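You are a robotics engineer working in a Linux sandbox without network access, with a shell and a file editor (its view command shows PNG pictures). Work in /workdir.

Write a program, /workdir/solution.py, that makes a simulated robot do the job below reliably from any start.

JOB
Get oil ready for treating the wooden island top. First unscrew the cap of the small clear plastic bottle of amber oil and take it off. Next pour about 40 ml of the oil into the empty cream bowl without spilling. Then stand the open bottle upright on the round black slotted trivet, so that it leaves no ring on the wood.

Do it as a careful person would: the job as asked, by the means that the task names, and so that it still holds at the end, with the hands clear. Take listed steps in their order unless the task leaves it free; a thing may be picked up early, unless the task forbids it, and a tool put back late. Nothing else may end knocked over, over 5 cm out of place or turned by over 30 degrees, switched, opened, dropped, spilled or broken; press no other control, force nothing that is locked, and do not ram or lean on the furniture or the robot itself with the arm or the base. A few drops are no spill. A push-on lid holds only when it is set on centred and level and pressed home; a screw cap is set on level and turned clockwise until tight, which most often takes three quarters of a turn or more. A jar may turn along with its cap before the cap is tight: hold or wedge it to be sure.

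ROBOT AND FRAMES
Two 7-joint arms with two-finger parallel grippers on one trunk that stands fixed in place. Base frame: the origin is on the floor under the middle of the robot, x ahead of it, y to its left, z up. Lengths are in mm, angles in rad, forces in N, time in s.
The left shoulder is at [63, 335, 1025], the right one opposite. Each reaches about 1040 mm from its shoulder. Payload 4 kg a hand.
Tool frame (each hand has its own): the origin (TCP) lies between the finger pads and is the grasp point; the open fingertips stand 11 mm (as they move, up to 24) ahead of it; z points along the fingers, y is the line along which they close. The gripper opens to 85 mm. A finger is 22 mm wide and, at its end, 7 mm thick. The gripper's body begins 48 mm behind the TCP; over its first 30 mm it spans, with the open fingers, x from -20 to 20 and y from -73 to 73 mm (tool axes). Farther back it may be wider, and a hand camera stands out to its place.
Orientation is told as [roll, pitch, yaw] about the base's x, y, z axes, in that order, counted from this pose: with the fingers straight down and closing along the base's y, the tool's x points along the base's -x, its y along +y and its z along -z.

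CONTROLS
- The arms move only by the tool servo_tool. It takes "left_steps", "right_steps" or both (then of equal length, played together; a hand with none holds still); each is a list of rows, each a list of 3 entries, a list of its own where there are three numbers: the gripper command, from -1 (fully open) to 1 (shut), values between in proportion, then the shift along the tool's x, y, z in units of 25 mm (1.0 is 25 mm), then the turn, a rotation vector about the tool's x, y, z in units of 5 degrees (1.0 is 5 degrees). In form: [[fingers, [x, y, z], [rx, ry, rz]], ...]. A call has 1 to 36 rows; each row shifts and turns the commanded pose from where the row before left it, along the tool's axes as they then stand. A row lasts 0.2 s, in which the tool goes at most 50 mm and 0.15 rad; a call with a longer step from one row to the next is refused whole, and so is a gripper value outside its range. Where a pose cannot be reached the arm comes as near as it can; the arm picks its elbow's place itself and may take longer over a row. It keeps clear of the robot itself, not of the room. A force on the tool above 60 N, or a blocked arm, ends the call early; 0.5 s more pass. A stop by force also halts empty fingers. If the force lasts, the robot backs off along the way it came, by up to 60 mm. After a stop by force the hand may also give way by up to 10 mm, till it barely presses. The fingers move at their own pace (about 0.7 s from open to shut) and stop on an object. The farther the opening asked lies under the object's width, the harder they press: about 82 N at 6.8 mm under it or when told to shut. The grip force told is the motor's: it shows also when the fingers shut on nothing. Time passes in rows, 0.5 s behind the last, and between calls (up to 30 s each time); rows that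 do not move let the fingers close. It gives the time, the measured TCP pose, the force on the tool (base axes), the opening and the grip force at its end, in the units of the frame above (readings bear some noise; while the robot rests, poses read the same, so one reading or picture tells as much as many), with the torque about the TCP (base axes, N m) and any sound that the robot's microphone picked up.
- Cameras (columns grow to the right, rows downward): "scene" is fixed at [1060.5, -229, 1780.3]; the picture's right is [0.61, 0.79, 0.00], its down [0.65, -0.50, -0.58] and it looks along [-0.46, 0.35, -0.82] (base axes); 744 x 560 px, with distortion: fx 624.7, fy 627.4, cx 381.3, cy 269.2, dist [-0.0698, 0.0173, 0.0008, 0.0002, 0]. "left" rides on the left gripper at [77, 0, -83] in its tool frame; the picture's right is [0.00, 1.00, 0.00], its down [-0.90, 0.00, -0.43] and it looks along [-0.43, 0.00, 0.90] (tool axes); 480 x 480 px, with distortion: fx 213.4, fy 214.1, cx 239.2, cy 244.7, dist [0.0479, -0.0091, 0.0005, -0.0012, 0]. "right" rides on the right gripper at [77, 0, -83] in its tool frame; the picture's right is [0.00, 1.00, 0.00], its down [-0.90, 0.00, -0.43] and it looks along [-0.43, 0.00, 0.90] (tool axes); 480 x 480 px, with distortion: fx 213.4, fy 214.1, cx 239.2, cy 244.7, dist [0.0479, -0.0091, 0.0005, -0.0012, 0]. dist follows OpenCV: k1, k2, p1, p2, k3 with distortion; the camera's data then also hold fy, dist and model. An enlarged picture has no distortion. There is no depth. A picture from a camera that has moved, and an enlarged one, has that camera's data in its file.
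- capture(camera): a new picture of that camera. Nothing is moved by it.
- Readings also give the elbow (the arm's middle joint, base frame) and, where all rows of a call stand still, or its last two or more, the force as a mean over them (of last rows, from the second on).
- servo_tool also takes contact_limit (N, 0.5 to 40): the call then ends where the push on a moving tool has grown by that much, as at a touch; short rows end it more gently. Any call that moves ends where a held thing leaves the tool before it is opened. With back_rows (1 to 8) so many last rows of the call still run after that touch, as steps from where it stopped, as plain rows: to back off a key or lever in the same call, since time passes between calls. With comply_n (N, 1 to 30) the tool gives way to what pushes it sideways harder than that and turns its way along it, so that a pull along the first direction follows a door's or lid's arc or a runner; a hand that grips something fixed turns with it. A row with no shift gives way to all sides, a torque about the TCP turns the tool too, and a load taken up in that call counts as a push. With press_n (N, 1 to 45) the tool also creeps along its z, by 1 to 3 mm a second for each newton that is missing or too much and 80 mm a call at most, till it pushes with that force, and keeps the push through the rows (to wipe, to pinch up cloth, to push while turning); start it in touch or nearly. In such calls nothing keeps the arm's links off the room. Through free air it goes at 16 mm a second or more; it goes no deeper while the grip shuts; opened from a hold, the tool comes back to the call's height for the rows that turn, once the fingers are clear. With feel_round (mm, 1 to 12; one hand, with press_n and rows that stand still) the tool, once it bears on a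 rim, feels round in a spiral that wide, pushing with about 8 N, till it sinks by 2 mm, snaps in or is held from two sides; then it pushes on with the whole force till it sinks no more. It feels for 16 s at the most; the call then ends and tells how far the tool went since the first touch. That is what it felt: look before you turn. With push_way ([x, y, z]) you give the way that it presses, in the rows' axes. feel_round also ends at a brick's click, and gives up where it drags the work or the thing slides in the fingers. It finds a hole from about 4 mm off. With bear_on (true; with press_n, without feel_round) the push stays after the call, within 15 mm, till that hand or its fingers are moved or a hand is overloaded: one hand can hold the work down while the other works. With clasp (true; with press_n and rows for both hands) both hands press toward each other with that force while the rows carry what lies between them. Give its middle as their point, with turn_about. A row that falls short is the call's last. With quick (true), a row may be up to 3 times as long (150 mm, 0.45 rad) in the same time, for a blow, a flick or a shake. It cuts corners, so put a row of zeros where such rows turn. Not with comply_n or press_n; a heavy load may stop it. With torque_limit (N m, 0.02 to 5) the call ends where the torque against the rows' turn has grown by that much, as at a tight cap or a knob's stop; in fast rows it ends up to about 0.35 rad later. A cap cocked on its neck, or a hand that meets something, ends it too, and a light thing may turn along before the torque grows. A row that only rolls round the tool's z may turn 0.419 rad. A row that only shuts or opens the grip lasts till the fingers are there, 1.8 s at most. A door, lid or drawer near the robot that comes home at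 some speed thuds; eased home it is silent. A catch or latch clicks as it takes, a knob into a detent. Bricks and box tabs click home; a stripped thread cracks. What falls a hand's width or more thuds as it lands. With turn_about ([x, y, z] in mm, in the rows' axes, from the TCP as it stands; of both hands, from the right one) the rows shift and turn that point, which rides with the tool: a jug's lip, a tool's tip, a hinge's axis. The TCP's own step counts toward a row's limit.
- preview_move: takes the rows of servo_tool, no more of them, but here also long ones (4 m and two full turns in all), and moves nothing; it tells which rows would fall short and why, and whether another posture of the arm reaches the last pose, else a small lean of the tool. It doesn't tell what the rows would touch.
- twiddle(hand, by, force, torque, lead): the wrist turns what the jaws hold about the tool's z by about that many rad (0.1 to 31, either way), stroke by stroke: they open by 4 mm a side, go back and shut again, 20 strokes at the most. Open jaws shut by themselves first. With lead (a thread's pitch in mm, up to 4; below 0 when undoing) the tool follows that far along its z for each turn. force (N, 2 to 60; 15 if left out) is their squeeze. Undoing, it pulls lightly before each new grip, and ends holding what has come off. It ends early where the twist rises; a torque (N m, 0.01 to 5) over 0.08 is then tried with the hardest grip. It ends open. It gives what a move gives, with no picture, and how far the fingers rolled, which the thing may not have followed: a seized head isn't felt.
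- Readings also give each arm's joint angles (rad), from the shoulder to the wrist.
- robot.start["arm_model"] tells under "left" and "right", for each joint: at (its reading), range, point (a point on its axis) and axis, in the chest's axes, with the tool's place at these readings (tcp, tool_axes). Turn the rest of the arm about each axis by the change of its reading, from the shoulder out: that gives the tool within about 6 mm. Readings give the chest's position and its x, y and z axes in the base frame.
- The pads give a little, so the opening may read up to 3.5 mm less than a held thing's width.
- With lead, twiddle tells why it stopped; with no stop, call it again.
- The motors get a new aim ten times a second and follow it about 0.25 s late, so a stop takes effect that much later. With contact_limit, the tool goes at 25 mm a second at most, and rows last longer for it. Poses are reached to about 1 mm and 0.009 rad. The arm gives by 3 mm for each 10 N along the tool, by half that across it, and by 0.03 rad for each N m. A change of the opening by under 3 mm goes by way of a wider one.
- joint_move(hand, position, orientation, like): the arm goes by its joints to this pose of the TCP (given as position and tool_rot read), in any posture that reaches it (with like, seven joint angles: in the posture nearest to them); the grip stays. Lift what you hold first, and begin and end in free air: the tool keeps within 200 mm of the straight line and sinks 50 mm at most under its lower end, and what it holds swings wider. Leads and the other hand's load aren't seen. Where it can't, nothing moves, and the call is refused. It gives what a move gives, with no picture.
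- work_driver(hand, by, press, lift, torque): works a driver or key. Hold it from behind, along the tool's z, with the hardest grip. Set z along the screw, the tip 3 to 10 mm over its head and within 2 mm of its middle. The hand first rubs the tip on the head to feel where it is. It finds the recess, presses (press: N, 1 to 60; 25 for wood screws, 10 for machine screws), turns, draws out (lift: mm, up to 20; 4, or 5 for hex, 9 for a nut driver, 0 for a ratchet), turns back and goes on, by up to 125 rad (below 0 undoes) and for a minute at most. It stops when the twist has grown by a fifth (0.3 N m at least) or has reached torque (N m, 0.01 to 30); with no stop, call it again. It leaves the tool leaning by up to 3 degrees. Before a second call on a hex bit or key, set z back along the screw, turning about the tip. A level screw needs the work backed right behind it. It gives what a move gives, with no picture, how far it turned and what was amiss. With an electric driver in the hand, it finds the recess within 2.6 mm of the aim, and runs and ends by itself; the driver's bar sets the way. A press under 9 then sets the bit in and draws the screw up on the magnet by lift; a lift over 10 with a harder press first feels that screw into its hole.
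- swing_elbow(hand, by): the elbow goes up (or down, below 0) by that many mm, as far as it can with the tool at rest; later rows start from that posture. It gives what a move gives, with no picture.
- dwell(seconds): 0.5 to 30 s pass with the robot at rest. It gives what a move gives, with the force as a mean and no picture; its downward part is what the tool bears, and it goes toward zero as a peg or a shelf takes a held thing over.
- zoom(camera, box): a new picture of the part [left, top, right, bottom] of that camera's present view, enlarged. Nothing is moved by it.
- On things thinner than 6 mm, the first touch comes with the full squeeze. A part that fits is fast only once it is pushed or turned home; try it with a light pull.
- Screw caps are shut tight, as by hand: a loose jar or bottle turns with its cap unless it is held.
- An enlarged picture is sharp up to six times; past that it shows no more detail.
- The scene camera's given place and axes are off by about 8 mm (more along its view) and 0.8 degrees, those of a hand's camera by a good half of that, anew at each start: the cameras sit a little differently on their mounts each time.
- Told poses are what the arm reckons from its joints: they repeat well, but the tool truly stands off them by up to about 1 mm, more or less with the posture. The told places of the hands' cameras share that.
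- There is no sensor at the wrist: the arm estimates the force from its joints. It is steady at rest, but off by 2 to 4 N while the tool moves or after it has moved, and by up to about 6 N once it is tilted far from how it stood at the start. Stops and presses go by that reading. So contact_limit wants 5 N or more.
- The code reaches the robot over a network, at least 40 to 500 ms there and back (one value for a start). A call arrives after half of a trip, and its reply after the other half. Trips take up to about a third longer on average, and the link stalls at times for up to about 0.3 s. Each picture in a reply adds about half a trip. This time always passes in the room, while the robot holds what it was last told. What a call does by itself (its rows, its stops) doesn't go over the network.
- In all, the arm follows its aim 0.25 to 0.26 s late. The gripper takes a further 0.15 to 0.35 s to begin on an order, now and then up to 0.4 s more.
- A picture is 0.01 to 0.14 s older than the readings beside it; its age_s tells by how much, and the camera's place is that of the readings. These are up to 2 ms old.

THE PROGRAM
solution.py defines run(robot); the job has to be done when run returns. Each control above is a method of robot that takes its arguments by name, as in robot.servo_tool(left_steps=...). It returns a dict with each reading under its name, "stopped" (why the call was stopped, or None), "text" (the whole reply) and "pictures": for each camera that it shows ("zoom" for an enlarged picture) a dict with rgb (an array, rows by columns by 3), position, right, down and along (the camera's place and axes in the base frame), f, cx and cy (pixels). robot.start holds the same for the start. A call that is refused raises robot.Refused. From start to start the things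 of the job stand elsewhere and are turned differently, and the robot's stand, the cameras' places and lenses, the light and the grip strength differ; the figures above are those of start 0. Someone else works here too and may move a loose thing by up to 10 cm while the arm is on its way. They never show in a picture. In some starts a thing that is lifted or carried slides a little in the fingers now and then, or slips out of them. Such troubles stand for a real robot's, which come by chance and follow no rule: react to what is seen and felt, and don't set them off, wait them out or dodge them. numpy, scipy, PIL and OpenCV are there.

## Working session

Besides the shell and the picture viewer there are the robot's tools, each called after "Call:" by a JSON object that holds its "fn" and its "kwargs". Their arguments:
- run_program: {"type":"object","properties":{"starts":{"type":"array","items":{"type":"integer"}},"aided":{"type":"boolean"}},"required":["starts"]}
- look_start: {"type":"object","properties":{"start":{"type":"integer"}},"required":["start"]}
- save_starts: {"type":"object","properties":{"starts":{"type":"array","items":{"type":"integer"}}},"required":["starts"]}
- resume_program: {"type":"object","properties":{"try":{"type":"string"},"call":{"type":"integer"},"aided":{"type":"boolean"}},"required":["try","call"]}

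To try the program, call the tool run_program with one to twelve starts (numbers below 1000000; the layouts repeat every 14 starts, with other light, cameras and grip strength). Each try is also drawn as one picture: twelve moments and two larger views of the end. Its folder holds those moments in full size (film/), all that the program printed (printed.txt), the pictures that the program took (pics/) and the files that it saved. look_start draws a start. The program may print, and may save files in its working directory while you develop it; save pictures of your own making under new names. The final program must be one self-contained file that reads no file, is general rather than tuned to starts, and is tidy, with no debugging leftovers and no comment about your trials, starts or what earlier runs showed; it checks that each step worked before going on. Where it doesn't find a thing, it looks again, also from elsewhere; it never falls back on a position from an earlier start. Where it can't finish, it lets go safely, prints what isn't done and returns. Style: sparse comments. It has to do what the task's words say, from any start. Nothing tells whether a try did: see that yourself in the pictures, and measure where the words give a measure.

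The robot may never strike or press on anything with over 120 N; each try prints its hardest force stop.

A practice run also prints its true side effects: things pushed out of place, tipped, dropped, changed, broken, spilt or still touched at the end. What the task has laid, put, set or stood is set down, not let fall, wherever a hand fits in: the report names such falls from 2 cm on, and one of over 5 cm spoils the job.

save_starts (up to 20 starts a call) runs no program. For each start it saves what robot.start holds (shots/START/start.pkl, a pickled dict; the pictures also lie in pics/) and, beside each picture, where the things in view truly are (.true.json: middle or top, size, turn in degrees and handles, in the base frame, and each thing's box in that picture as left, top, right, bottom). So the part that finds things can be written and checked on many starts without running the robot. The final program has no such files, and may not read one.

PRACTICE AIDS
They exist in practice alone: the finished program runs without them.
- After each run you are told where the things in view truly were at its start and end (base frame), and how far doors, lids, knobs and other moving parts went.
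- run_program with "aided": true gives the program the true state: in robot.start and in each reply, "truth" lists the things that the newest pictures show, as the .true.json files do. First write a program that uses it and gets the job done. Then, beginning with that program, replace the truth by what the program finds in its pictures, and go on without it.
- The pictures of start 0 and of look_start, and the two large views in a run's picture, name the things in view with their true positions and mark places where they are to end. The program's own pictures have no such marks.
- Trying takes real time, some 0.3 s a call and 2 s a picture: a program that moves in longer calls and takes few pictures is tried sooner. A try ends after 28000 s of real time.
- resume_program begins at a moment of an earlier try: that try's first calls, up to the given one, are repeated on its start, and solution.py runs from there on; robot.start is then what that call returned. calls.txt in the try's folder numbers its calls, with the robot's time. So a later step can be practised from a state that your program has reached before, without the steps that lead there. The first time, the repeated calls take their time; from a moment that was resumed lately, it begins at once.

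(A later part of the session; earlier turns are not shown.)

```bash
cd /workdir/dev; cat p0_head.py p3_arm.py
```

```text
"""Unscrew the oil bottle, pour about 40 ml into the cream bowl and stand the bottle on the trivet.

One hand holds the bottle from the side. The other unscrews the cap, sets it down and then
watches the pool in the bowl, whose radius tells how much has been poured.
Lengths are in mm and angles in rad, in the base frame; heights count from the worktop.
"""
import contextlib
import itertools
import math

import cv2
import numpy as np
from scipy.ndimage import gaussian_filter1d
from scipy.spatial.transform import Rotation

DEG = math.pi / 180
UP = np.array([0.0, 0.0, 1.0])
FINGERS_DOWN = np.diag([-1.0, 1.0, -1.0])

WORKTOP = 915.0
BOTTLE_RADIUS, BOTTLE_HEIGHT, LIP_RADIUS = 27.0, 148.0, 11.0
CAP_RADIUS, CAP_TOP, RING_HEIGHT = 14.8, 151.0, 131.3
RIM_RADIUS, RIM_HEIGHT = 75.4, 67.0
TRIVET_RADIUS, TRIVET_HEIGHT = 90.0, 18.0

WANTED_ML, CLOSE_ENOUGH_ML, ML_PER_DEGREE = 40.0, 3.0, 10.0
DRY_TILT, STEEPEST_TILT = 76.0, 100.0  # degrees
GRIP_HEIGHT, GRIP_DIP, GRIP_WIDTH, MOST_SLIDE = 66.0, 12 * DEG, 47.0, 15.0
CARRY_HEIGHT, CLEAR_TO_THE_RIGHT, MOST_OFF_MIDDLE = 95.0, 380.0, 58.0
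WRIST_TO_TCP, WRIST_REACH = 309.5, 720.0
CAMERA_ON_TOOL = np.array([77.0, 0.0, -83.0])
OVERVIEWS = [(520, 335, 300, 10, 35), (560, 220, 340, 25, 40), (640, 330, 340, 40, 35)]  # as in Arm.hover


class Trouble(Exception):
    """A step didn't work."""


class Slipped(Trouble):
    def __init__(self, arm):
        super().__init__(f"the {arm.side} hand lost what it held")
        self.arm = arm


# ---------------------------------------------------------------- geometry

def unit(v):
    v = np.asarray(v, float)
    return v / np.linalg.norm(v, axis=-1, keepdims=True)


def level(heading):
    return np.array([math.cos(heading), math.sin(heading), 0.0])


def bearing(v):
    return math.atan2(v[1], v[0])


def apart(a, b):
    return math.hypot(a[0] - b[0], a[1] - b[1])


def wrapped(angle):
    return (angle + math.pi) % (2 * math.pi) - math.pi


def at_height(p, height):
    return np.array([p[0], p[1], WORKTOP + height])


def turn(axis, angle):
    return Rotation.from_rotvec(unit(axis) * angle).as_matrix()


def turn_onto(a, b):
    return turn(np.cross(a, b) + 1e-9, math.acos(np.clip(a @ b, -1, 1)))


def turn_between(r1, r2):
    return Rotation.from_matrix(r1.T @ r2).as_rotvec()


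def facing(heading, dip):
    """Tool axes that point toward the heading, dipped below level, with the camera on top."""
    z = level(heading) * math.cos(dip) - UP * math.sin(dip)
    y = level(heading - math.pi / 2)
    return np.column_stack([np.cross(y, z), y, z])


# ---------------------------------------------------------------- arms

class Arm:
    def __init__(self, robot, readings, side):
        self.robot, self.readings, self.side = robot, readings, side
        self.sign = 1 if side == "left" else -1
        model = robot.start["arm_model"][side]
        self.shoulder = np.array(robot.start["chest position"]) + model["point"][1]
        self.roll_sense = np.sign(np.dot(model["axis"][6], model["tool_axes"][2]))
        self.opening = 85.0
        self.camera_error = np.zeros(3)
        self.calibrated = self.calibrate(robot.start["pictures"][side])

    @property
    def tcp(self):
        return np.array(self.readings[self.side + "_position"], float)

    @property
    def axes(self):
        return Rotation.from_euler("xyz", self.readings[self.side + "_tool_rot"]).as_matrix() @ FINGERS_DOWN

    @property
    def width(self):
        return self.readings[self.side + "_width"]

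    def radial(self, point):
        return bearing(point - self.shoulder)

    def stretch(self, point, axes):
        return np.linalg.norm(point - WRIST_TO_TCP * axes[:, 2] - self.shoulder)

    def call(self, control, **arguments):
        reply = getattr(self.robot, control)(**arguments)
        self.readings.update(reply)
        return reply["stopped"]

    def rows(self, poses):
        point, axes, rows = self.tcp, self.axes, []
        for next_point, next_axes in poses:
            rows.append([1 - self.opening / 42.5, (axes.T @ (next_point - point) / 25).tolist(),
                         (turn_between(axes, next_axes) / (5 * DEG)).tolist()])
            point, axes = next_point, next_axes
        return rows

    def play(self, poses, **options):
        """Run through the poses; returns why the arm stopped early, if it did."""
        rows = self.rows(poses)
        for first in range(0, len(rows), 36):
            stopped = self.call("servo_tool", **{self.side + "_steps": rows[first:first + 36]}, **options)
            if stopped and "left the tool" in stopped:
                raise Slipped(self)
            if stopped:
                return stopped
        return None

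    def line(self, point, axes=None, step=30.0, turn_step=0.11):
        start, first = self.tcp, self.axes
        swing = np.zeros(3) if axes is None else turn_between(first, axes)
        count = math.ceil(max(np.linalg.norm(point - start) / step, np.linalg.norm(swing) / turn_step, 1))
        return [(start + (point - start) * part, first @ Rotation.from_rotvec(swing * part).as_matrix())
                for part in np.arange(1, count + 1) / count]

    def follow(self, poses):
        stopped = self.play(poses)
        point, axes = poses[-1]
        if stopped:
            raise Trouble(f"the {self.side} arm was stopped: {stopped}")
        if np.linalg.norm(point - self.tcp) > 12 or np.linalg.norm(turn_between(self.axes, axes)) > 0.08:
            raise Trouble(f"the {self.side} arm fell short of {point.round()}")

    def move(self, point, axes=None, **pace):
        self.follow(self.line(point, axes, **pace))

    def feel(self, point, axes=None, limit=6):
        """Move slowly toward the point; True if something was met on the way."""
        return self.play(self.line(point, axes, step=3.5), contact_limit=limit) is not None

    def fingers(self, opening):
        self.opening = opening
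        self.play([(self.tcp, self.axes)])

    def unwind(self):
        """Roll the last joint to the middle of its range."""
        angle = -self.roll_sense * self.readings[self.side + "_joint angles"][6]
        count = math.ceil(abs(angle) / 0.25) + 1
        self.follow([(self.tcp, self.axes @ turn(UP, angle * k / count)) for k in range(1, count + 1)])

    def hover(self, x, outward, height, inward_degrees, dip_degrees):
        """Go to a pose on the arm's own side."""
        self.move(np.array([x, self.sign * outward, WORKTOP + height]),
                  facing(-self.sign * inward_degrees * DEG, dip_degrees * DEG))

    def park(self):
        self.hover(430, 335, 280, 0, 60)

    def calibrate(self, picture):
        error = camera_error(View(picture), self.tcp, self.axes)
        if error is not None:
            self.camera_error = error
        self.whole_view, self.whole_view_pose = self.view_of(picture), (self.tcp, self.axes)
        return error is not None

    def view_of(self, picture):
        return View(picture, self.axes @ self.camera_error)

    def picture(self):
        return self.robot.capture(camera=self.side)["pictures"][self.side]

    def look(self):
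        return self.view_of(self.picture())

    def look_closely(self, point, radius):
        """An enlarged picture of a ball of that radius round the point."""
        view, (tcp, axes) = self.whole_view, self.whole_view_pose
        point = tcp + axes @ self.axes.T @ (point - self.tcp)
        middle = np.clip(view.project(point), 40, 440)
        half = np.clip(abs(view.project(point + radius * view.axes[:2]) - middle).max(), 40, 240)
        corner = np.clip(middle - half, 0, 480 - 2 * half)
        box = [int(v) for v in (*corner, *(corner + 2 * half))]
        return self.view_of(self.robot.zoom(camera=self.side, box=box)["pictures"]["zoom"])

    def watch(self, thing, other, elsewhere=False):
        """Look steeply down at the thing, aside from the other arm's way to it."""
        options = []
        for steep, distance, aside in itertools.product((58, 53, 48, 43), (400, 450, 520, 600), range(30, 91, 10)):
            away = level(other.radial(thing) + math.pi - self.sign * aside * DEG)
            eye = thing + distance * (away * math.cos(steep * DEG) + UP * math.sin(steep * DEG))
            heading = bearing(-away) + np.clip(wrapped(self.radial(eye) - bearing(-away)), -0.4, 0.4)
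            axes = facing(heading, (steep - 22) * DEG)
            point = eye - axes @ CAMERA_ON_TOOL
            stretch, gap = self.stretch(point, axes), abs(np.cross(point - thing, level(other.radial(thing)))[2])
            excesses = [stretch - WRIST_REACH + 20, 340 - stretch, 200 - gap, -point[1] - CLEAR_TO_THE_RIGHT,
                        90 - np.linalg.norm(point - self.tcp) if elsewhere else 0]
            cost = (np.maximum(excesses, 0).sum() + 0.03 * distance - 0.8 * steep
                    + 10 * abs(wrapped(heading - self.radial(point))))
            options.append((cost, point, axes))
        self.move(*min(options, key=lambda option: option[0])[1:])
```

```bash
cd /workdir/dev; cat p4_job.py
```

```text
# ---------------------------------------------------------------- the job

class Job:
    def __init__(self, robot):
        self.robot = robot
        readings = dict(robot.start)
        self.arms = [Arm(robot, readings, side) for side in ("left", "right")]
        self.holder, self.helper = self.arms
        self.bottle = self.bowl = self.trivet = None
        self.other_bowls = []
        self.neck = cap_outline
        self.ring, self.dip = None, GRIP_DIP  # how the bottle sits in the holder's fingers
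        self.has_cap = False
        self.poured = 0.0

    # ---- finding things

    def scene(self):
        return View(self.robot.capture(camera="scene")["pictures"]["scene"])

    def views(self, arms):
        """Pictures of the worktop from the scene camera and from ever new places of the free hands."""
        for pose in OVERVIEWS:
            yield self.scene()
            for arm in arms:
                arm.hover(*pose)
                yield arm.look()

    def search(self, finder, name, first_view, arms):
        for view in itertools.chain([first_view], self.views(arms)):
            found = finder(view)
            if found is not None:
                return found
        raise Trouble(f"the {name} was not found")

    def note_bowl(self, view):
        bowl = find_bowl(view)
        if bowl is not None and apart(bowl, self.bowl) < 150:
            self.bowl = bowl

    def survey(self):
        for arm in self.arms:
            arm.unwind()
            if not arm.calibrated:
                arm.park()
                arm.calibrate(arm.picture())
        scene = View(self.robot.start["pictures"]["scene"])
        self.bottle = self.search(find_bottle, "bottle", scene, self.arms)
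        self.bowl = self.search(find_bowl, "cream bowl", scene, self.arms)
        self.trivet = self.search(find_trivet, "trivet", scene, self.arms)

        def spare_reach(arm):
            return min(965 - apart(self.bowl, arm.shoulder), 1045 - apart(self.trivet, arm.shoulder),
                       1010 - apart(self.bottle, arm.shoulder))

        self.helper, self.holder = sorted(self.arms, key=spare_reach)
        print('holder', self.holder.side, self.bottle, self.bowl, self.trivet, [a.camera_error for a in self.arms])  # DEV
        self.other_bowls = [bowl for bowl in find_any_bowls(scene) if apart(bowl, self.bowl) > 100]
        self.note_bowl(self.holder.whole_view)
        self.helper.park()

    # ---- the bottle in the hand

    def on_bottle(self, height):
        """The point of the held bottle's axis at that height, in the tool's frame."""
        return self.ring + (height - RING_HEIGHT) * facing(0, self.dip)[2]

    def bottle_point(self, height):
        return self.holder.tcp + self.holder.axes @ self.on_bottle(height)

    def upright(self, foot, heading):
        axes = facing(heading, self.dip)
        return foot - axes @ self.on_bottle(0), axes

    def slide(self):
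        return -self.on_bottle(GRIP_HEIGHT) @ facing(0, self.dip)[2]

    def check_hold(self, *outlines):
        """Measure how the bottle sits in the fingers now, and which of the outlines its neck has."""
        arm = self.holder
        if arm.width < GRIP_WIDTH + 1:
            raise Slipped(arm)
        for radius in (45, 60):
            view = arm.look_closely(self.bottle_point(RING_HEIGHT - 5), radius)
            fits = [(*fit_held_neck(view, outline, arm.tcp, arm.axes, self.ring, self.dip), outline)
                    for outline in outlines or [self.neck]]
            ring, dip, share, outline = max(fits, key=lambda fit: fit[2])
            print('  hold', ring, '%.1f' % (dip / DEG), ['%.2f' % f[2] for f in fits], arm.width)  # DEV
            if share > 0.5:
                self.ring, self.dip, self.neck = ring, dip, outline
                return True
        return False

    def carry(self, point, axes=None):
        self.holder.move(point, axes, step=20, turn_step=0.07)
        return self.check_hold()

    def lower_onto(self, spot, heading):
        """Lower the bottle till it stands on the spot; False if nothing bears it there."""
        arm = self.holder
        if self.bottle_point(0)[2] > spot[2] + 15:
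            arm.move(*self.upright(spot + 15 * UP, heading), step=15)
        for _ in range(3):
            touched = arm.feel(*self.upright(spot - 13 * UP, heading))
            gap = self.bottle_point(0)[2] - spot[2]
            print('  down', touched, self.bottle_point(0) - spot)  # DEV
            if gap < 6:
                return touched or gap > -9
            self.check_hold()
        return False

    def release(self):
        arm, self.ring = self.holder, None
        arm.fingers(85)
        arm.move(arm.tcp - 90 * arm.axes[:, 2], step=15)

    # ---- taking the bottle

    def approach_heading(self, so_far=None):
        """The heading from which the open hand reaches the bottle with most room."""
        arm, grip = self.holder, at_height(self.bottle, GRIP_HEIGHT)

        def cost(heading):
            axes, way = facing(heading, GRIP_DIP), level(heading)
            toward_chest = arm.sign * (heading - arm.radial(grip))
            total = max(75 * toward_chest, -25 * toward_chest) - 20 * (heading == so_far)
            total += 2 * max(arm.stretch(grip, axes) - WRIST_REACH + 10, 0)
            total += max(290 - arm.stretch(grip - 115 * axes[:, 2], axes), 0)
            for bowl in (self.bowl, *self.other_bowls):
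                for back, room in ((0, 140), (60, 165), (120, 165), (200, 165), (280, 140)):
                    total += max(room - apart(bowl, grip - back * way), 0)
            return total

        headings = list(arm.radial(grip) + np.arange(-85, 86, 5) * DEG)
        return min(headings if so_far is None else headings + [so_far], key=cost)

    def face_bottle(self):
        """Hover behind the bottle till it is seen where it was expected; returns the hand's heading."""
        arm, heading = self.holder, self.approach_heading()
        for _ in range(4):
            arm.move(at_height(arm.tcp, max(arm.tcp[2] - WORKTOP, 215)))
            if arm.axes[2, 2] < -0.5 or abs(heading - bearing(arm.axes[:, 2])) > 40 * DEG:
                # Passing in line with the arm keeps wrist and shoulder from flipping over.
                radial, distance = arm.radial(self.bottle), max(apart(self.bottle, arm.shoulder) - 130, 580)
                arm.move(at_height(arm.shoulder + distance * level(radial), 215), facing(radial, GRIP_DIP))
            arm.move(at_height(self.bottle, 215) - 130 * level(heading), facing(heading, 18 * DEG))
            view, expected, faced = arm.look(), self.bottle, heading
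            self.note_bowl(view)
            if self.neck is cap_outline:
                self.bottle = self.search(lambda v: find_bottle(v, self.bottle), "bottle", view, [self.helper])
            else:
                self.sight_neck(48)
            print('  lookout', self.bottle, '%.0f %.0f' % (heading / DEG, arm.radial(self.bottle) / DEG), self.bowl)  # DEV
            if self.helper.tcp[0] > 450:
                self.helper.park()
            heading = self.approach_heading(faced)
            if apart(expected, self.bottle) < 50 and abs(heading - faced) < 12 * DEG:
                break
        return heading

    def sight_neck(self, reach):
        """Update the bottle's place from a close look at its neck; False if it isn't there."""
        view = self.holder.look_closely(at_height(self.bottle, 138), 25 + reach)
        foot, share = fit_neck(view, self.neck, at_height(self.bottle, 0), reach)
        print('  cap', foot, '%.2f' % share)  # DEV
        if share > 0.4 and abs(foot[2] - WORKTOP) < 8:
            self.bottle = foot
            return True
        return False

    def close_in(self, heading):
        """Put the open fingers round the bottle, looking again at each stage."""
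        arm, axes = self.holder, facing(heading, GRIP_DIP)
        if not self.sight_neck(18):
            return False
        for back in (120, 48, 0):
            if arm.play(arm.line(at_height(self.bottle, GRIP_HEIGHT) - back * axes[:, 2], axes, step=18)):
                return False
            if not self.sight_neck(12):
                return False
        if apart(self.bottle, arm.tcp) > 3:
            arm.move(at_height(self.bottle, GRIP_HEIGHT), axes, step=6)
        return True

    def lift(self):
        """Grip the bottle and raise it; False if it didn't come along properly."""
        arm = self.holder
        arm.fingers(GRIP_WIDTH)
        if not GRIP_WIDTH + 2 < arm.width < 2 * BOTTLE_RADIUS + 3 or not self.sight_neck(6):
            return False
        self.ring, self.dip = (self.bottle + RING_HEIGHT * UP - arm.tcp) @ arm.axes, GRIP_DIP
        for rise in (30, CARRY_HEIGHT - 30):
            arm.move(arm.tcp + rise * UP, step=12)
            if not self.check_hold() or self.slide() > MOST_SLIDE:
                self.put_back()
                return False
        return True

    def put_back(self):
        if self.bottle_point(0)[2] > WORKTOP + 4:
            spot, heading = at_height(self.bottle, 0), bearing(self.holder.axes[:, 2])
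            if apart(spot, self.bottle_point(0)) > 30:
                heading = self.approach_heading()
                self.carry(*self.upright(spot + CARRY_HEIGHT * UP, heading))
            self.lower_onto(spot, heading)

    def take_bottle(self):
        for _ in range(6):
            try:
                if self.close_in(self.face_bottle()) and self.lift():
                    return
            except Slipped as slip:
                print(f"Taking the bottle again: {slip}.")
            self.back_off()
        raise Trouble("the bottle could not be taken")

    def back_off(self):
        arm, self.ring = self.holder, None
        arm.fingers(85)
        arm.move(arm.tcp - max(120 - apart(arm.tcp, self.bottle), 1) * arm.axes[:, 2], step=15)

    def regrip(self):
        self.put_back()
        self.back_off()
        self.take_bottle()

    def holding(self, step):
        """Do a step with the bottle in hand; where it slips out, take it again and start the step anew."""
        for _ in range(3):
            try:
                return step()
            except Slipped as slip:
                print(f"Starting the step anew: {slip}.")
                if slip.arm is self.helper:
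                    self.has_cap = False
                    continue
            self.bottle = at_height(self.holder.tcp, 0)
            self.back_off()
            self.helper.park()
            self.take_bottle()
        raise Trouble("the bottle keeps slipping out")

    # ---- the cap

    def present_bottle(self):
        """Hold the bottle between the arms, leaning toward the helper."""
        holder, helper = self.holder, self.helper
        place = np.array([650.0, -40.0 * holder.sign, WORKTOP + CARRY_HEIGHT + GRIP_HEIGHT])
        axes = turn(level(helper.radial(place) - math.pi / 2), 18 * DEG) @ facing(holder.radial(place), self.dip)
        self.carry(place - axes @ self.on_bottle(GRIP_HEIGHT), axes)

    def unscrew(self):
        helper = self.helper
        for _ in range(4):
            top = self.bottle_point(CAP_TOP)
            axis = unit(top - self.bottle_point(0))
            axes = turn_onto(UP, axis) @ facing(helper.radial(top), 90 * DEG)
            helper.move(top + 48 * axis, axes)
            helper.opening = 48
            helper.move(top + 9 * axis, axes, step=10)
            stopped = helper.call("twiddle", hand=helper.side, by=-12, force=40, torque=2.0, lead=-3)
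            print('  twiddle', stopped, helper.width, helper.readings['strokes'])  # DEV
            self.has_cap = abs(helper.width - 2 * CAP_RADIUS) < 2.5 and self.draw_cap(axis)
            if not self.has_cap:
                helper.fingers(48)
                helper.move(helper.tcp + 45 * axis, step=10)
            self.check_hold(cap_outline, ring_outline)
            helper.unwind()
            if self.neck is ring_outline:
                helper.hover(600, 250, 215, 0, 60)
                return
            if self.has_cap:
                raise Trouble("the open neck can't be seen")
        raise Trouble("the cap doesn't come off")

    def draw_cap(self, axis):
        self.helper.opening = self.helper.width - 3.6
        try:
            return not self.helper.feel(self.helper.tcp + 45 * axis, limit=12)
        except Slipped:
            return False

    def free_spots(self, view, least):
        """Bare spots of the worktop within the helper's reach, those with most room first."""
        wood, reach = view.wood(), distance_map(self.helper.shoulder)
        bare = np.minimum(seen_mean(view, wood, 0, 0, 48, 1), seen_mean(view, wood, RIM_HEIGHT, 0, 40, 1))
        allowed = ((reach > 450) & (reach < 660) & (GRID[..., 1] > -CLEAR_TO_THE_RIGHT)
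                   & (distance_map(self.bottle) > 70) & (distance_map(self.bowl) > 180))
        for part in (0.5, 0.75, 1.0):
            allowed &= distance_map(self.holder.shoulder + part * (self.holder.tcp - self.holder.shoulder)) > 230
        return peaks(allowed * (bare + 0.1 * seen_mean(view, wood, 0, 50, 110)), least, 80)[:2]

    def cap_spots(self):
        """Spots for the cap, from ever new views and with ever less room round them."""
        for least in (0.93, 0.8):
            for outward in (250, 120, 340):
                self.helper.hover(600, outward, 215, 0, 60)
                yield from self.free_spots(self.helper.look(), least)
            self.helper.park()
            yield from self.free_spots(self.scene(), least)

    def put_cap_down(self):
        arm = self.helper
        for spot in self.cap_spots():
            axes, leaning = facing(arm.radial(spot), 90 * DEG), facing(arm.radial(spot), 75 * DEG)
            arm.move(spot + 135 * UP, leaning)
            arm.move(spot + 45 * UP, axes, step=20)
            touched = arm.feel(spot + 18 * UP, axes)
            if touched and arm.tcp[2] > WORKTOP + 33:
                touched = arm.feel(spot + 18 * UP, axes)
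            print('  cap spot', spot, touched, arm.tcp)  # DEV
            if touched and arm.tcp[2] <= WORKTOP + 33:
                arm.fingers(55)
                self.has_cap = False
            arm.move(spot + 45 * UP, axes)
            arm.move(spot + 135 * UP, leaning)
            if not self.has_cap:
                return
        raise Trouble("there is no free spot for the cap")

    def step_aside(self):
        (x, y, z), axes = self.pouring(0)
        self.carry(np.array([x, self.holder.sign * max(self.holder.sign * y, 280), z]), axes)

    def open_bottle(self):
        if self.neck is cap_outline:
            self.present_bottle()
            if self.slide() > MOST_SLIDE:
                self.regrip()
                self.present_bottle()
            self.unscrew()
        self.step_aside()
        if self.has_cap:
            self.put_cap_down()
        else:
            print("The cap is off, but it fell instead of being set down.")
        self.helper.opening = 85
        self.helper.park()

    # ---- pouring

    def pouring(self, tilt):
        """The holder's pose at that tilt: beside the bowl when upright, the lip over its middle from 50 degrees on."""
        arm = self.holder
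        distance = apart(self.bowl, arm.shoulder)
        near, far = ramp(distance, 680, 500), ramp(distance, 930, 1000)
        way = level(-arm.sign * (60 + 18 * far) * DEG)
        axes = turn(np.cross(UP, way), tilt * DEG) @ facing(0, self.dip)
        spin = turn(UP, arm.radial(self.bowl) + arm.sign * (0.08 - 0.5 * near) - bearing(axes[:, 2]))
        lip_on_tool = self.on_bottle(BOTTLE_HEIGHT) + LIP_RADIUS * facing(0, self.dip).T @ way
        height = max(125, 100 + 148 * math.cos(tilt * DEG) + 16 * math.sin(tilt * DEG) - 0.7 * max(tilt - 55, 0))
        lip = at_height(self.bowl, height + 10 * far) - spin @ way * (15 + 180 * ramp(tilt, 50, 0))
        return lip - spin @ axes @ lip_on_tool, spin @ axes

    def tilt(self):
        return math.acos(np.clip(self.holder.axes[2] @ facing(0, self.dip)[2], -1, 1)) / DEG

    def tilt_to(self, tilt, step):
        tilts = np.linspace(self.tilt(), tilt, math.ceil(abs(tilt - self.tilt()) / step) + 2)[1:]
        self.holder.follow([self.pouring(t) for t in tilts])

    def locate(self, finder, fitter, name, place):
        """Watch a round thing with the helper's camera and measure where it stands."""
        for attempt in range(4):
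            self.helper.watch(place, self.holder, elsewhere=attempt > 1)
            expected, watching = place, self.helper.tcp
            place = self.search(finder, name, self.helper.look_closely(place + 30 * UP, 215), [self.helper])
            print('  found', name, place)  # DEV
            if apart(place, expected) < 60 and apart(self.helper.tcp, watching) < 1:
                foot = self.sight(fitter, place)[1]
                if foot is not None:
                    return foot
        raise Trouble(f"the {name} can't be seen clearly")

    def sight(self, fitter, place):
        """A close view of a round thing, and its foot (None if it is no longer there)."""
        view = self.helper.look_closely(place + 30 * UP, 115)
        foot, share = fitter(view, at_height(place, 0))
        print('  ', fitter.__name__, foot, '%.2f' % share)  # DEV
        return view, foot if share > 0.45 and abs(foot[2] - WORKTOP) < 12 else None

    def settled_pool(self):
        """What the bowl holds once the oil has stopped running; None if the bowl is gone."""
        readings = []
        while len(readings) < 10:
            self.holder.call("dwell", seconds=4)
            view, bowl = self.sight(fit_bowl, self.bowl)
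            if bowl is None:
                return None
            poured, running = read_pool(view, bowl)
            print('  tilt %.2f' % self.tilt(), poured, running, self.holder.readings['time'])  # DEV
            readings.append(poured)
            steady = len(readings) > 2 and None not in readings[-2:] and abs(poured - readings[-2]) < 0.6
            if poured == 0 or steady and (poured < 10 or not running):
                break
        return next((poured for poured in reversed(readings) if poured is not None), None)

    def tipped_further(self):
        """Whether the bottle has swivelled in the fingers so that it pours more steeply than it should."""
        ring, dip, tilt = self.ring, self.dip, self.tilt()
        if self.check_hold() and self.tilt() > tilt + 2:
            return True
        self.ring, self.dip = ring, dip
        return False

    def dose(self):
        """Tilt step by step, letting the flow die down after each; False if the pool is lost from sight."""
        while self.poured < WANTED_ML - CLOSE_ENOUGH_ML:
            tilt = self.tilt() + np.clip((WANTED_ML - self.poured) / ML_PER_DEGREE, 0.35, 2.2)
            if tilt > STEEPEST_TILT:
                raise Trouble("too little oil shows in the bowl")
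            self.tilt_to(tilt, 0.7)
            if self.tipped_further():
                print('  TIPPED', self.tilt(), tilt)  # DEV
                self.tilt_to(tilt - 2, 3)
            poured = self.settled_pool()
            if poured is None:
                return False
            self.poured = poured
        return True

    def right_bottle(self):
        if self.tilt() > DRY_TILT:
            self.tilt_to(70, 3)
            self.holder.call("dwell", seconds=2)
        self.tilt_to(0, 3)

    def pour(self):
        if self.slide() > MOST_SLIDE + 7:
            self.regrip()
        self.holder.move(*self.pouring(0), step=20)
        for _ in range(3):
            self.bowl = self.locate(find_bowl, fit_bowl, "cream bowl", self.bowl)
            self.carry(*self.pouring(0))
            self.tilt_to(DRY_TILT - 6, 3)
            self.check_hold()
            bowl = self.sight(fit_bowl, self.bowl)[1]
            if bowl is not None:
                self.bowl = bowl
                self.tilt_to(DRY_TILT, 1.5)
            done = bowl is not None and self.dose()
            self.right_bottle()
            print('  POURED', self.poured, read_pool(*self.sight(fit_bowl, self.bowl)))  # DEV
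            if done:
                return
        raise Trouble("the oil in the bowl can't be measured")

    # ---- the trivet

    def overreach(self, arm):
        """How far short of the trivet's middle that arm would have to stand the bottle."""
        above = at_height(self.trivet, TRIVET_HEIGHT + 40)
        return max(arm.stretch(*self.upright(above, arm.radial(above))) - WRIST_REACH + 2, 0)

    def change_hands(self):
        """Where no arm reaches both bowl and trivet, pass the bottle on by way of its first place."""
        if self.overreach(self.helper) > MOST_OFF_MIDDLE:
            raise Trouble("the trivet is out of reach")
        self.helper.park()
        self.put_back()
        self.release()
        self.holder.move(at_height(self.holder.tcp, 230))
        self.holder.park()
        self.holder, self.helper = self.helper, self.holder
        self.take_bottle()

    def trivet_stayed(self):
        trivet = self.sight(fit_trivet, self.trivet)[1]
        return trivet is not None and apart(trivet, self.trivet) < 10

    def stand_on_trivet(self):
        self.helper.park()
        for _ in range(5):
            holder = self.holder
            heading, distance = holder.radial(self.trivet), np.clip(apart(self.trivet, holder.shoulder) - 190, 620, 900)
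            self.carry(*self.upright(at_height(holder.shoulder + distance * level(heading), CARRY_HEIGHT), heading))
            self.trivet = self.locate(find_trivet, fit_trivet, "trivet", self.trivet)
            if self.overreach(holder) > MOST_OFF_MIDDLE:
                self.change_hands()
                continue
            heading = holder.radial(self.trivet)
            spot = at_height(self.trivet, TRIVET_HEIGHT) - self.overreach(holder) * level(heading)
            self.carry(*self.upright(spot + 40 * UP, heading))
            if self.trivet_stayed() and self.lower_onto(spot, heading) and self.trivet_stayed():
                break
            holder.move(*self.upright(spot + 40 * UP, heading), step=15)
        else:
            raise Trouble("the bottle could not be lowered onto the trivet")
        self.release()
        foot, share = fit_neck(holder.look_closely(spot + RING_HEIGHT * UP, 45), ring_outline, spot, 18)
        print('  standing', foot - spot, '%.2f' % share)  # DEV
        holder.move(holder.tcp + 120 * UP - 60 * level(heading))
        if share < 0.4 or abs(foot[2] - spot[2]) > 8:
            raise Trouble("the bottle isn't seen standing on the trivet")

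    # ---- giving up

    def free_helper(self):
        arm = self.helper
        if self.has_cap:
            self.put_cap_down()
        arm.fingers(85)
        arm.move(at_height(arm.tcp, max(arm.tcp[2] - WORKTOP + 50, 215)))
        arm.park()

    def free_holder(self):
        if self.ring is None:
            return
        if self.holder.width > GRIP_WIDTH + 1:
            if self.tilt() > 30:
                self.right_bottle()
            if self.neck is ring_outline:
                with contextlib.suppress(Trouble):
                    self.stand_on_trivet()
            if self.ring is None:
                return
            self.put_back()
        self.release()


def run(robot):
    job = Job(robot)
    steps = [("find the bottle, bowl and trivet", job.survey),
             ("pick the bottle up", job.take_bottle),
             ("take the cap off", lambda: job.holding(job.open_bottle)),
             ("pour the oil", lambda: job.holding(job.pour)),
             ("stand the bottle on the trivet", lambda: job.holding(job.stand_on_trivet))]
    try:
        while steps:
            steps[0][1]()
            steps.pop(0)
    except (Trouble, robot.Refused) as trouble:
        print(f"Stopped: {trouble}. Not done: {'; '.join(name for name, _ in steps)}.")
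        for let_go in (job.free_helper, job.free_holder):
            try:
                let_go()
            except (Trouble, robot.Refused) as further:
                print(f"While letting go: {further}.")
    else:
        print(f"Done: the cap is off, {job.poured:.0f} ml are in the bowl and the bottle stands on the trivet.")
```

```bash
cd /workdir; ls; d=$(ls -d */032_start104 2>/dev/null); echo $d; ls $d $d/film $d/pics; cat $d/calls.txt | head -50
```

```text
dev
pics
runs
shots
solution.py
start0
runs/032_start104
runs/032_start104:
calls.txt
film
film.png
log.txt
out.txt
pics
printed.txt
solution.py

runs/032_start104/film:
00_0s.png
01_7s.png
02_14s.png
03_14s.png
04_19s.png
05_25s.png
06_32s.png
07_36s.png
08_39s.png
09_39s.png
10_41s.png
11_44s.png

runs/032_start104/pics:
000_left.json
000_left.png
000_right.json
000_right.png
000_scene.json
000_scene.png
009_left.json
009_left.png
010_zoom.json
010_zoom.png
013_zoom.json
013_zoom.png
015_zoom.json
015_zoom.png
017_zoom.json
017_zoom.png
020_zoom.json
020_zoom.png
022_zoom.json
022_zoom.png
029_left.json
029_left.png
030_scene.json
030_scene.png
032_right.json
032_right.png
033_scene.json
033_scene.png
035_right.json
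035_right.png
036_scene.json
036_scene.png
038_right.json
038_right.png
1 3.7 s servo_tool
2 6.8 s servo_tool
3 10.1 s servo_tool
4 10.9 s servo_tool
5 14.4 s servo_tool
6 16.5 s servo_tool
7 16.6 s capture
8 17.2 s zoom
9 19.4 s servo_tool
10 19.6 s zoom
11 21.4 s servo_tool
12 21.5 s zoom
13 22.9 s servo_tool
14 23.1 s zoom
15 25.4 s servo_tool
16 25.5 s zoom
17 26.9 s servo_tool
18 27.0 s zoom
19 30.3 s servo_tool
20 31.7 s servo_tool
21 34.0 s servo_tool
22 34.8 s servo_tool
23 35.7 s servo_tool
24 35.8 s capture
25 36.4 s capture
26 38.3 s servo_tool
27 38.4 s capture
28 38.8 s capture
29 40.8 s servo_tool
30 40.9 s capture
31 41.3 s capture
32 44.0 s servo_tool
33 44.1 s capture
```

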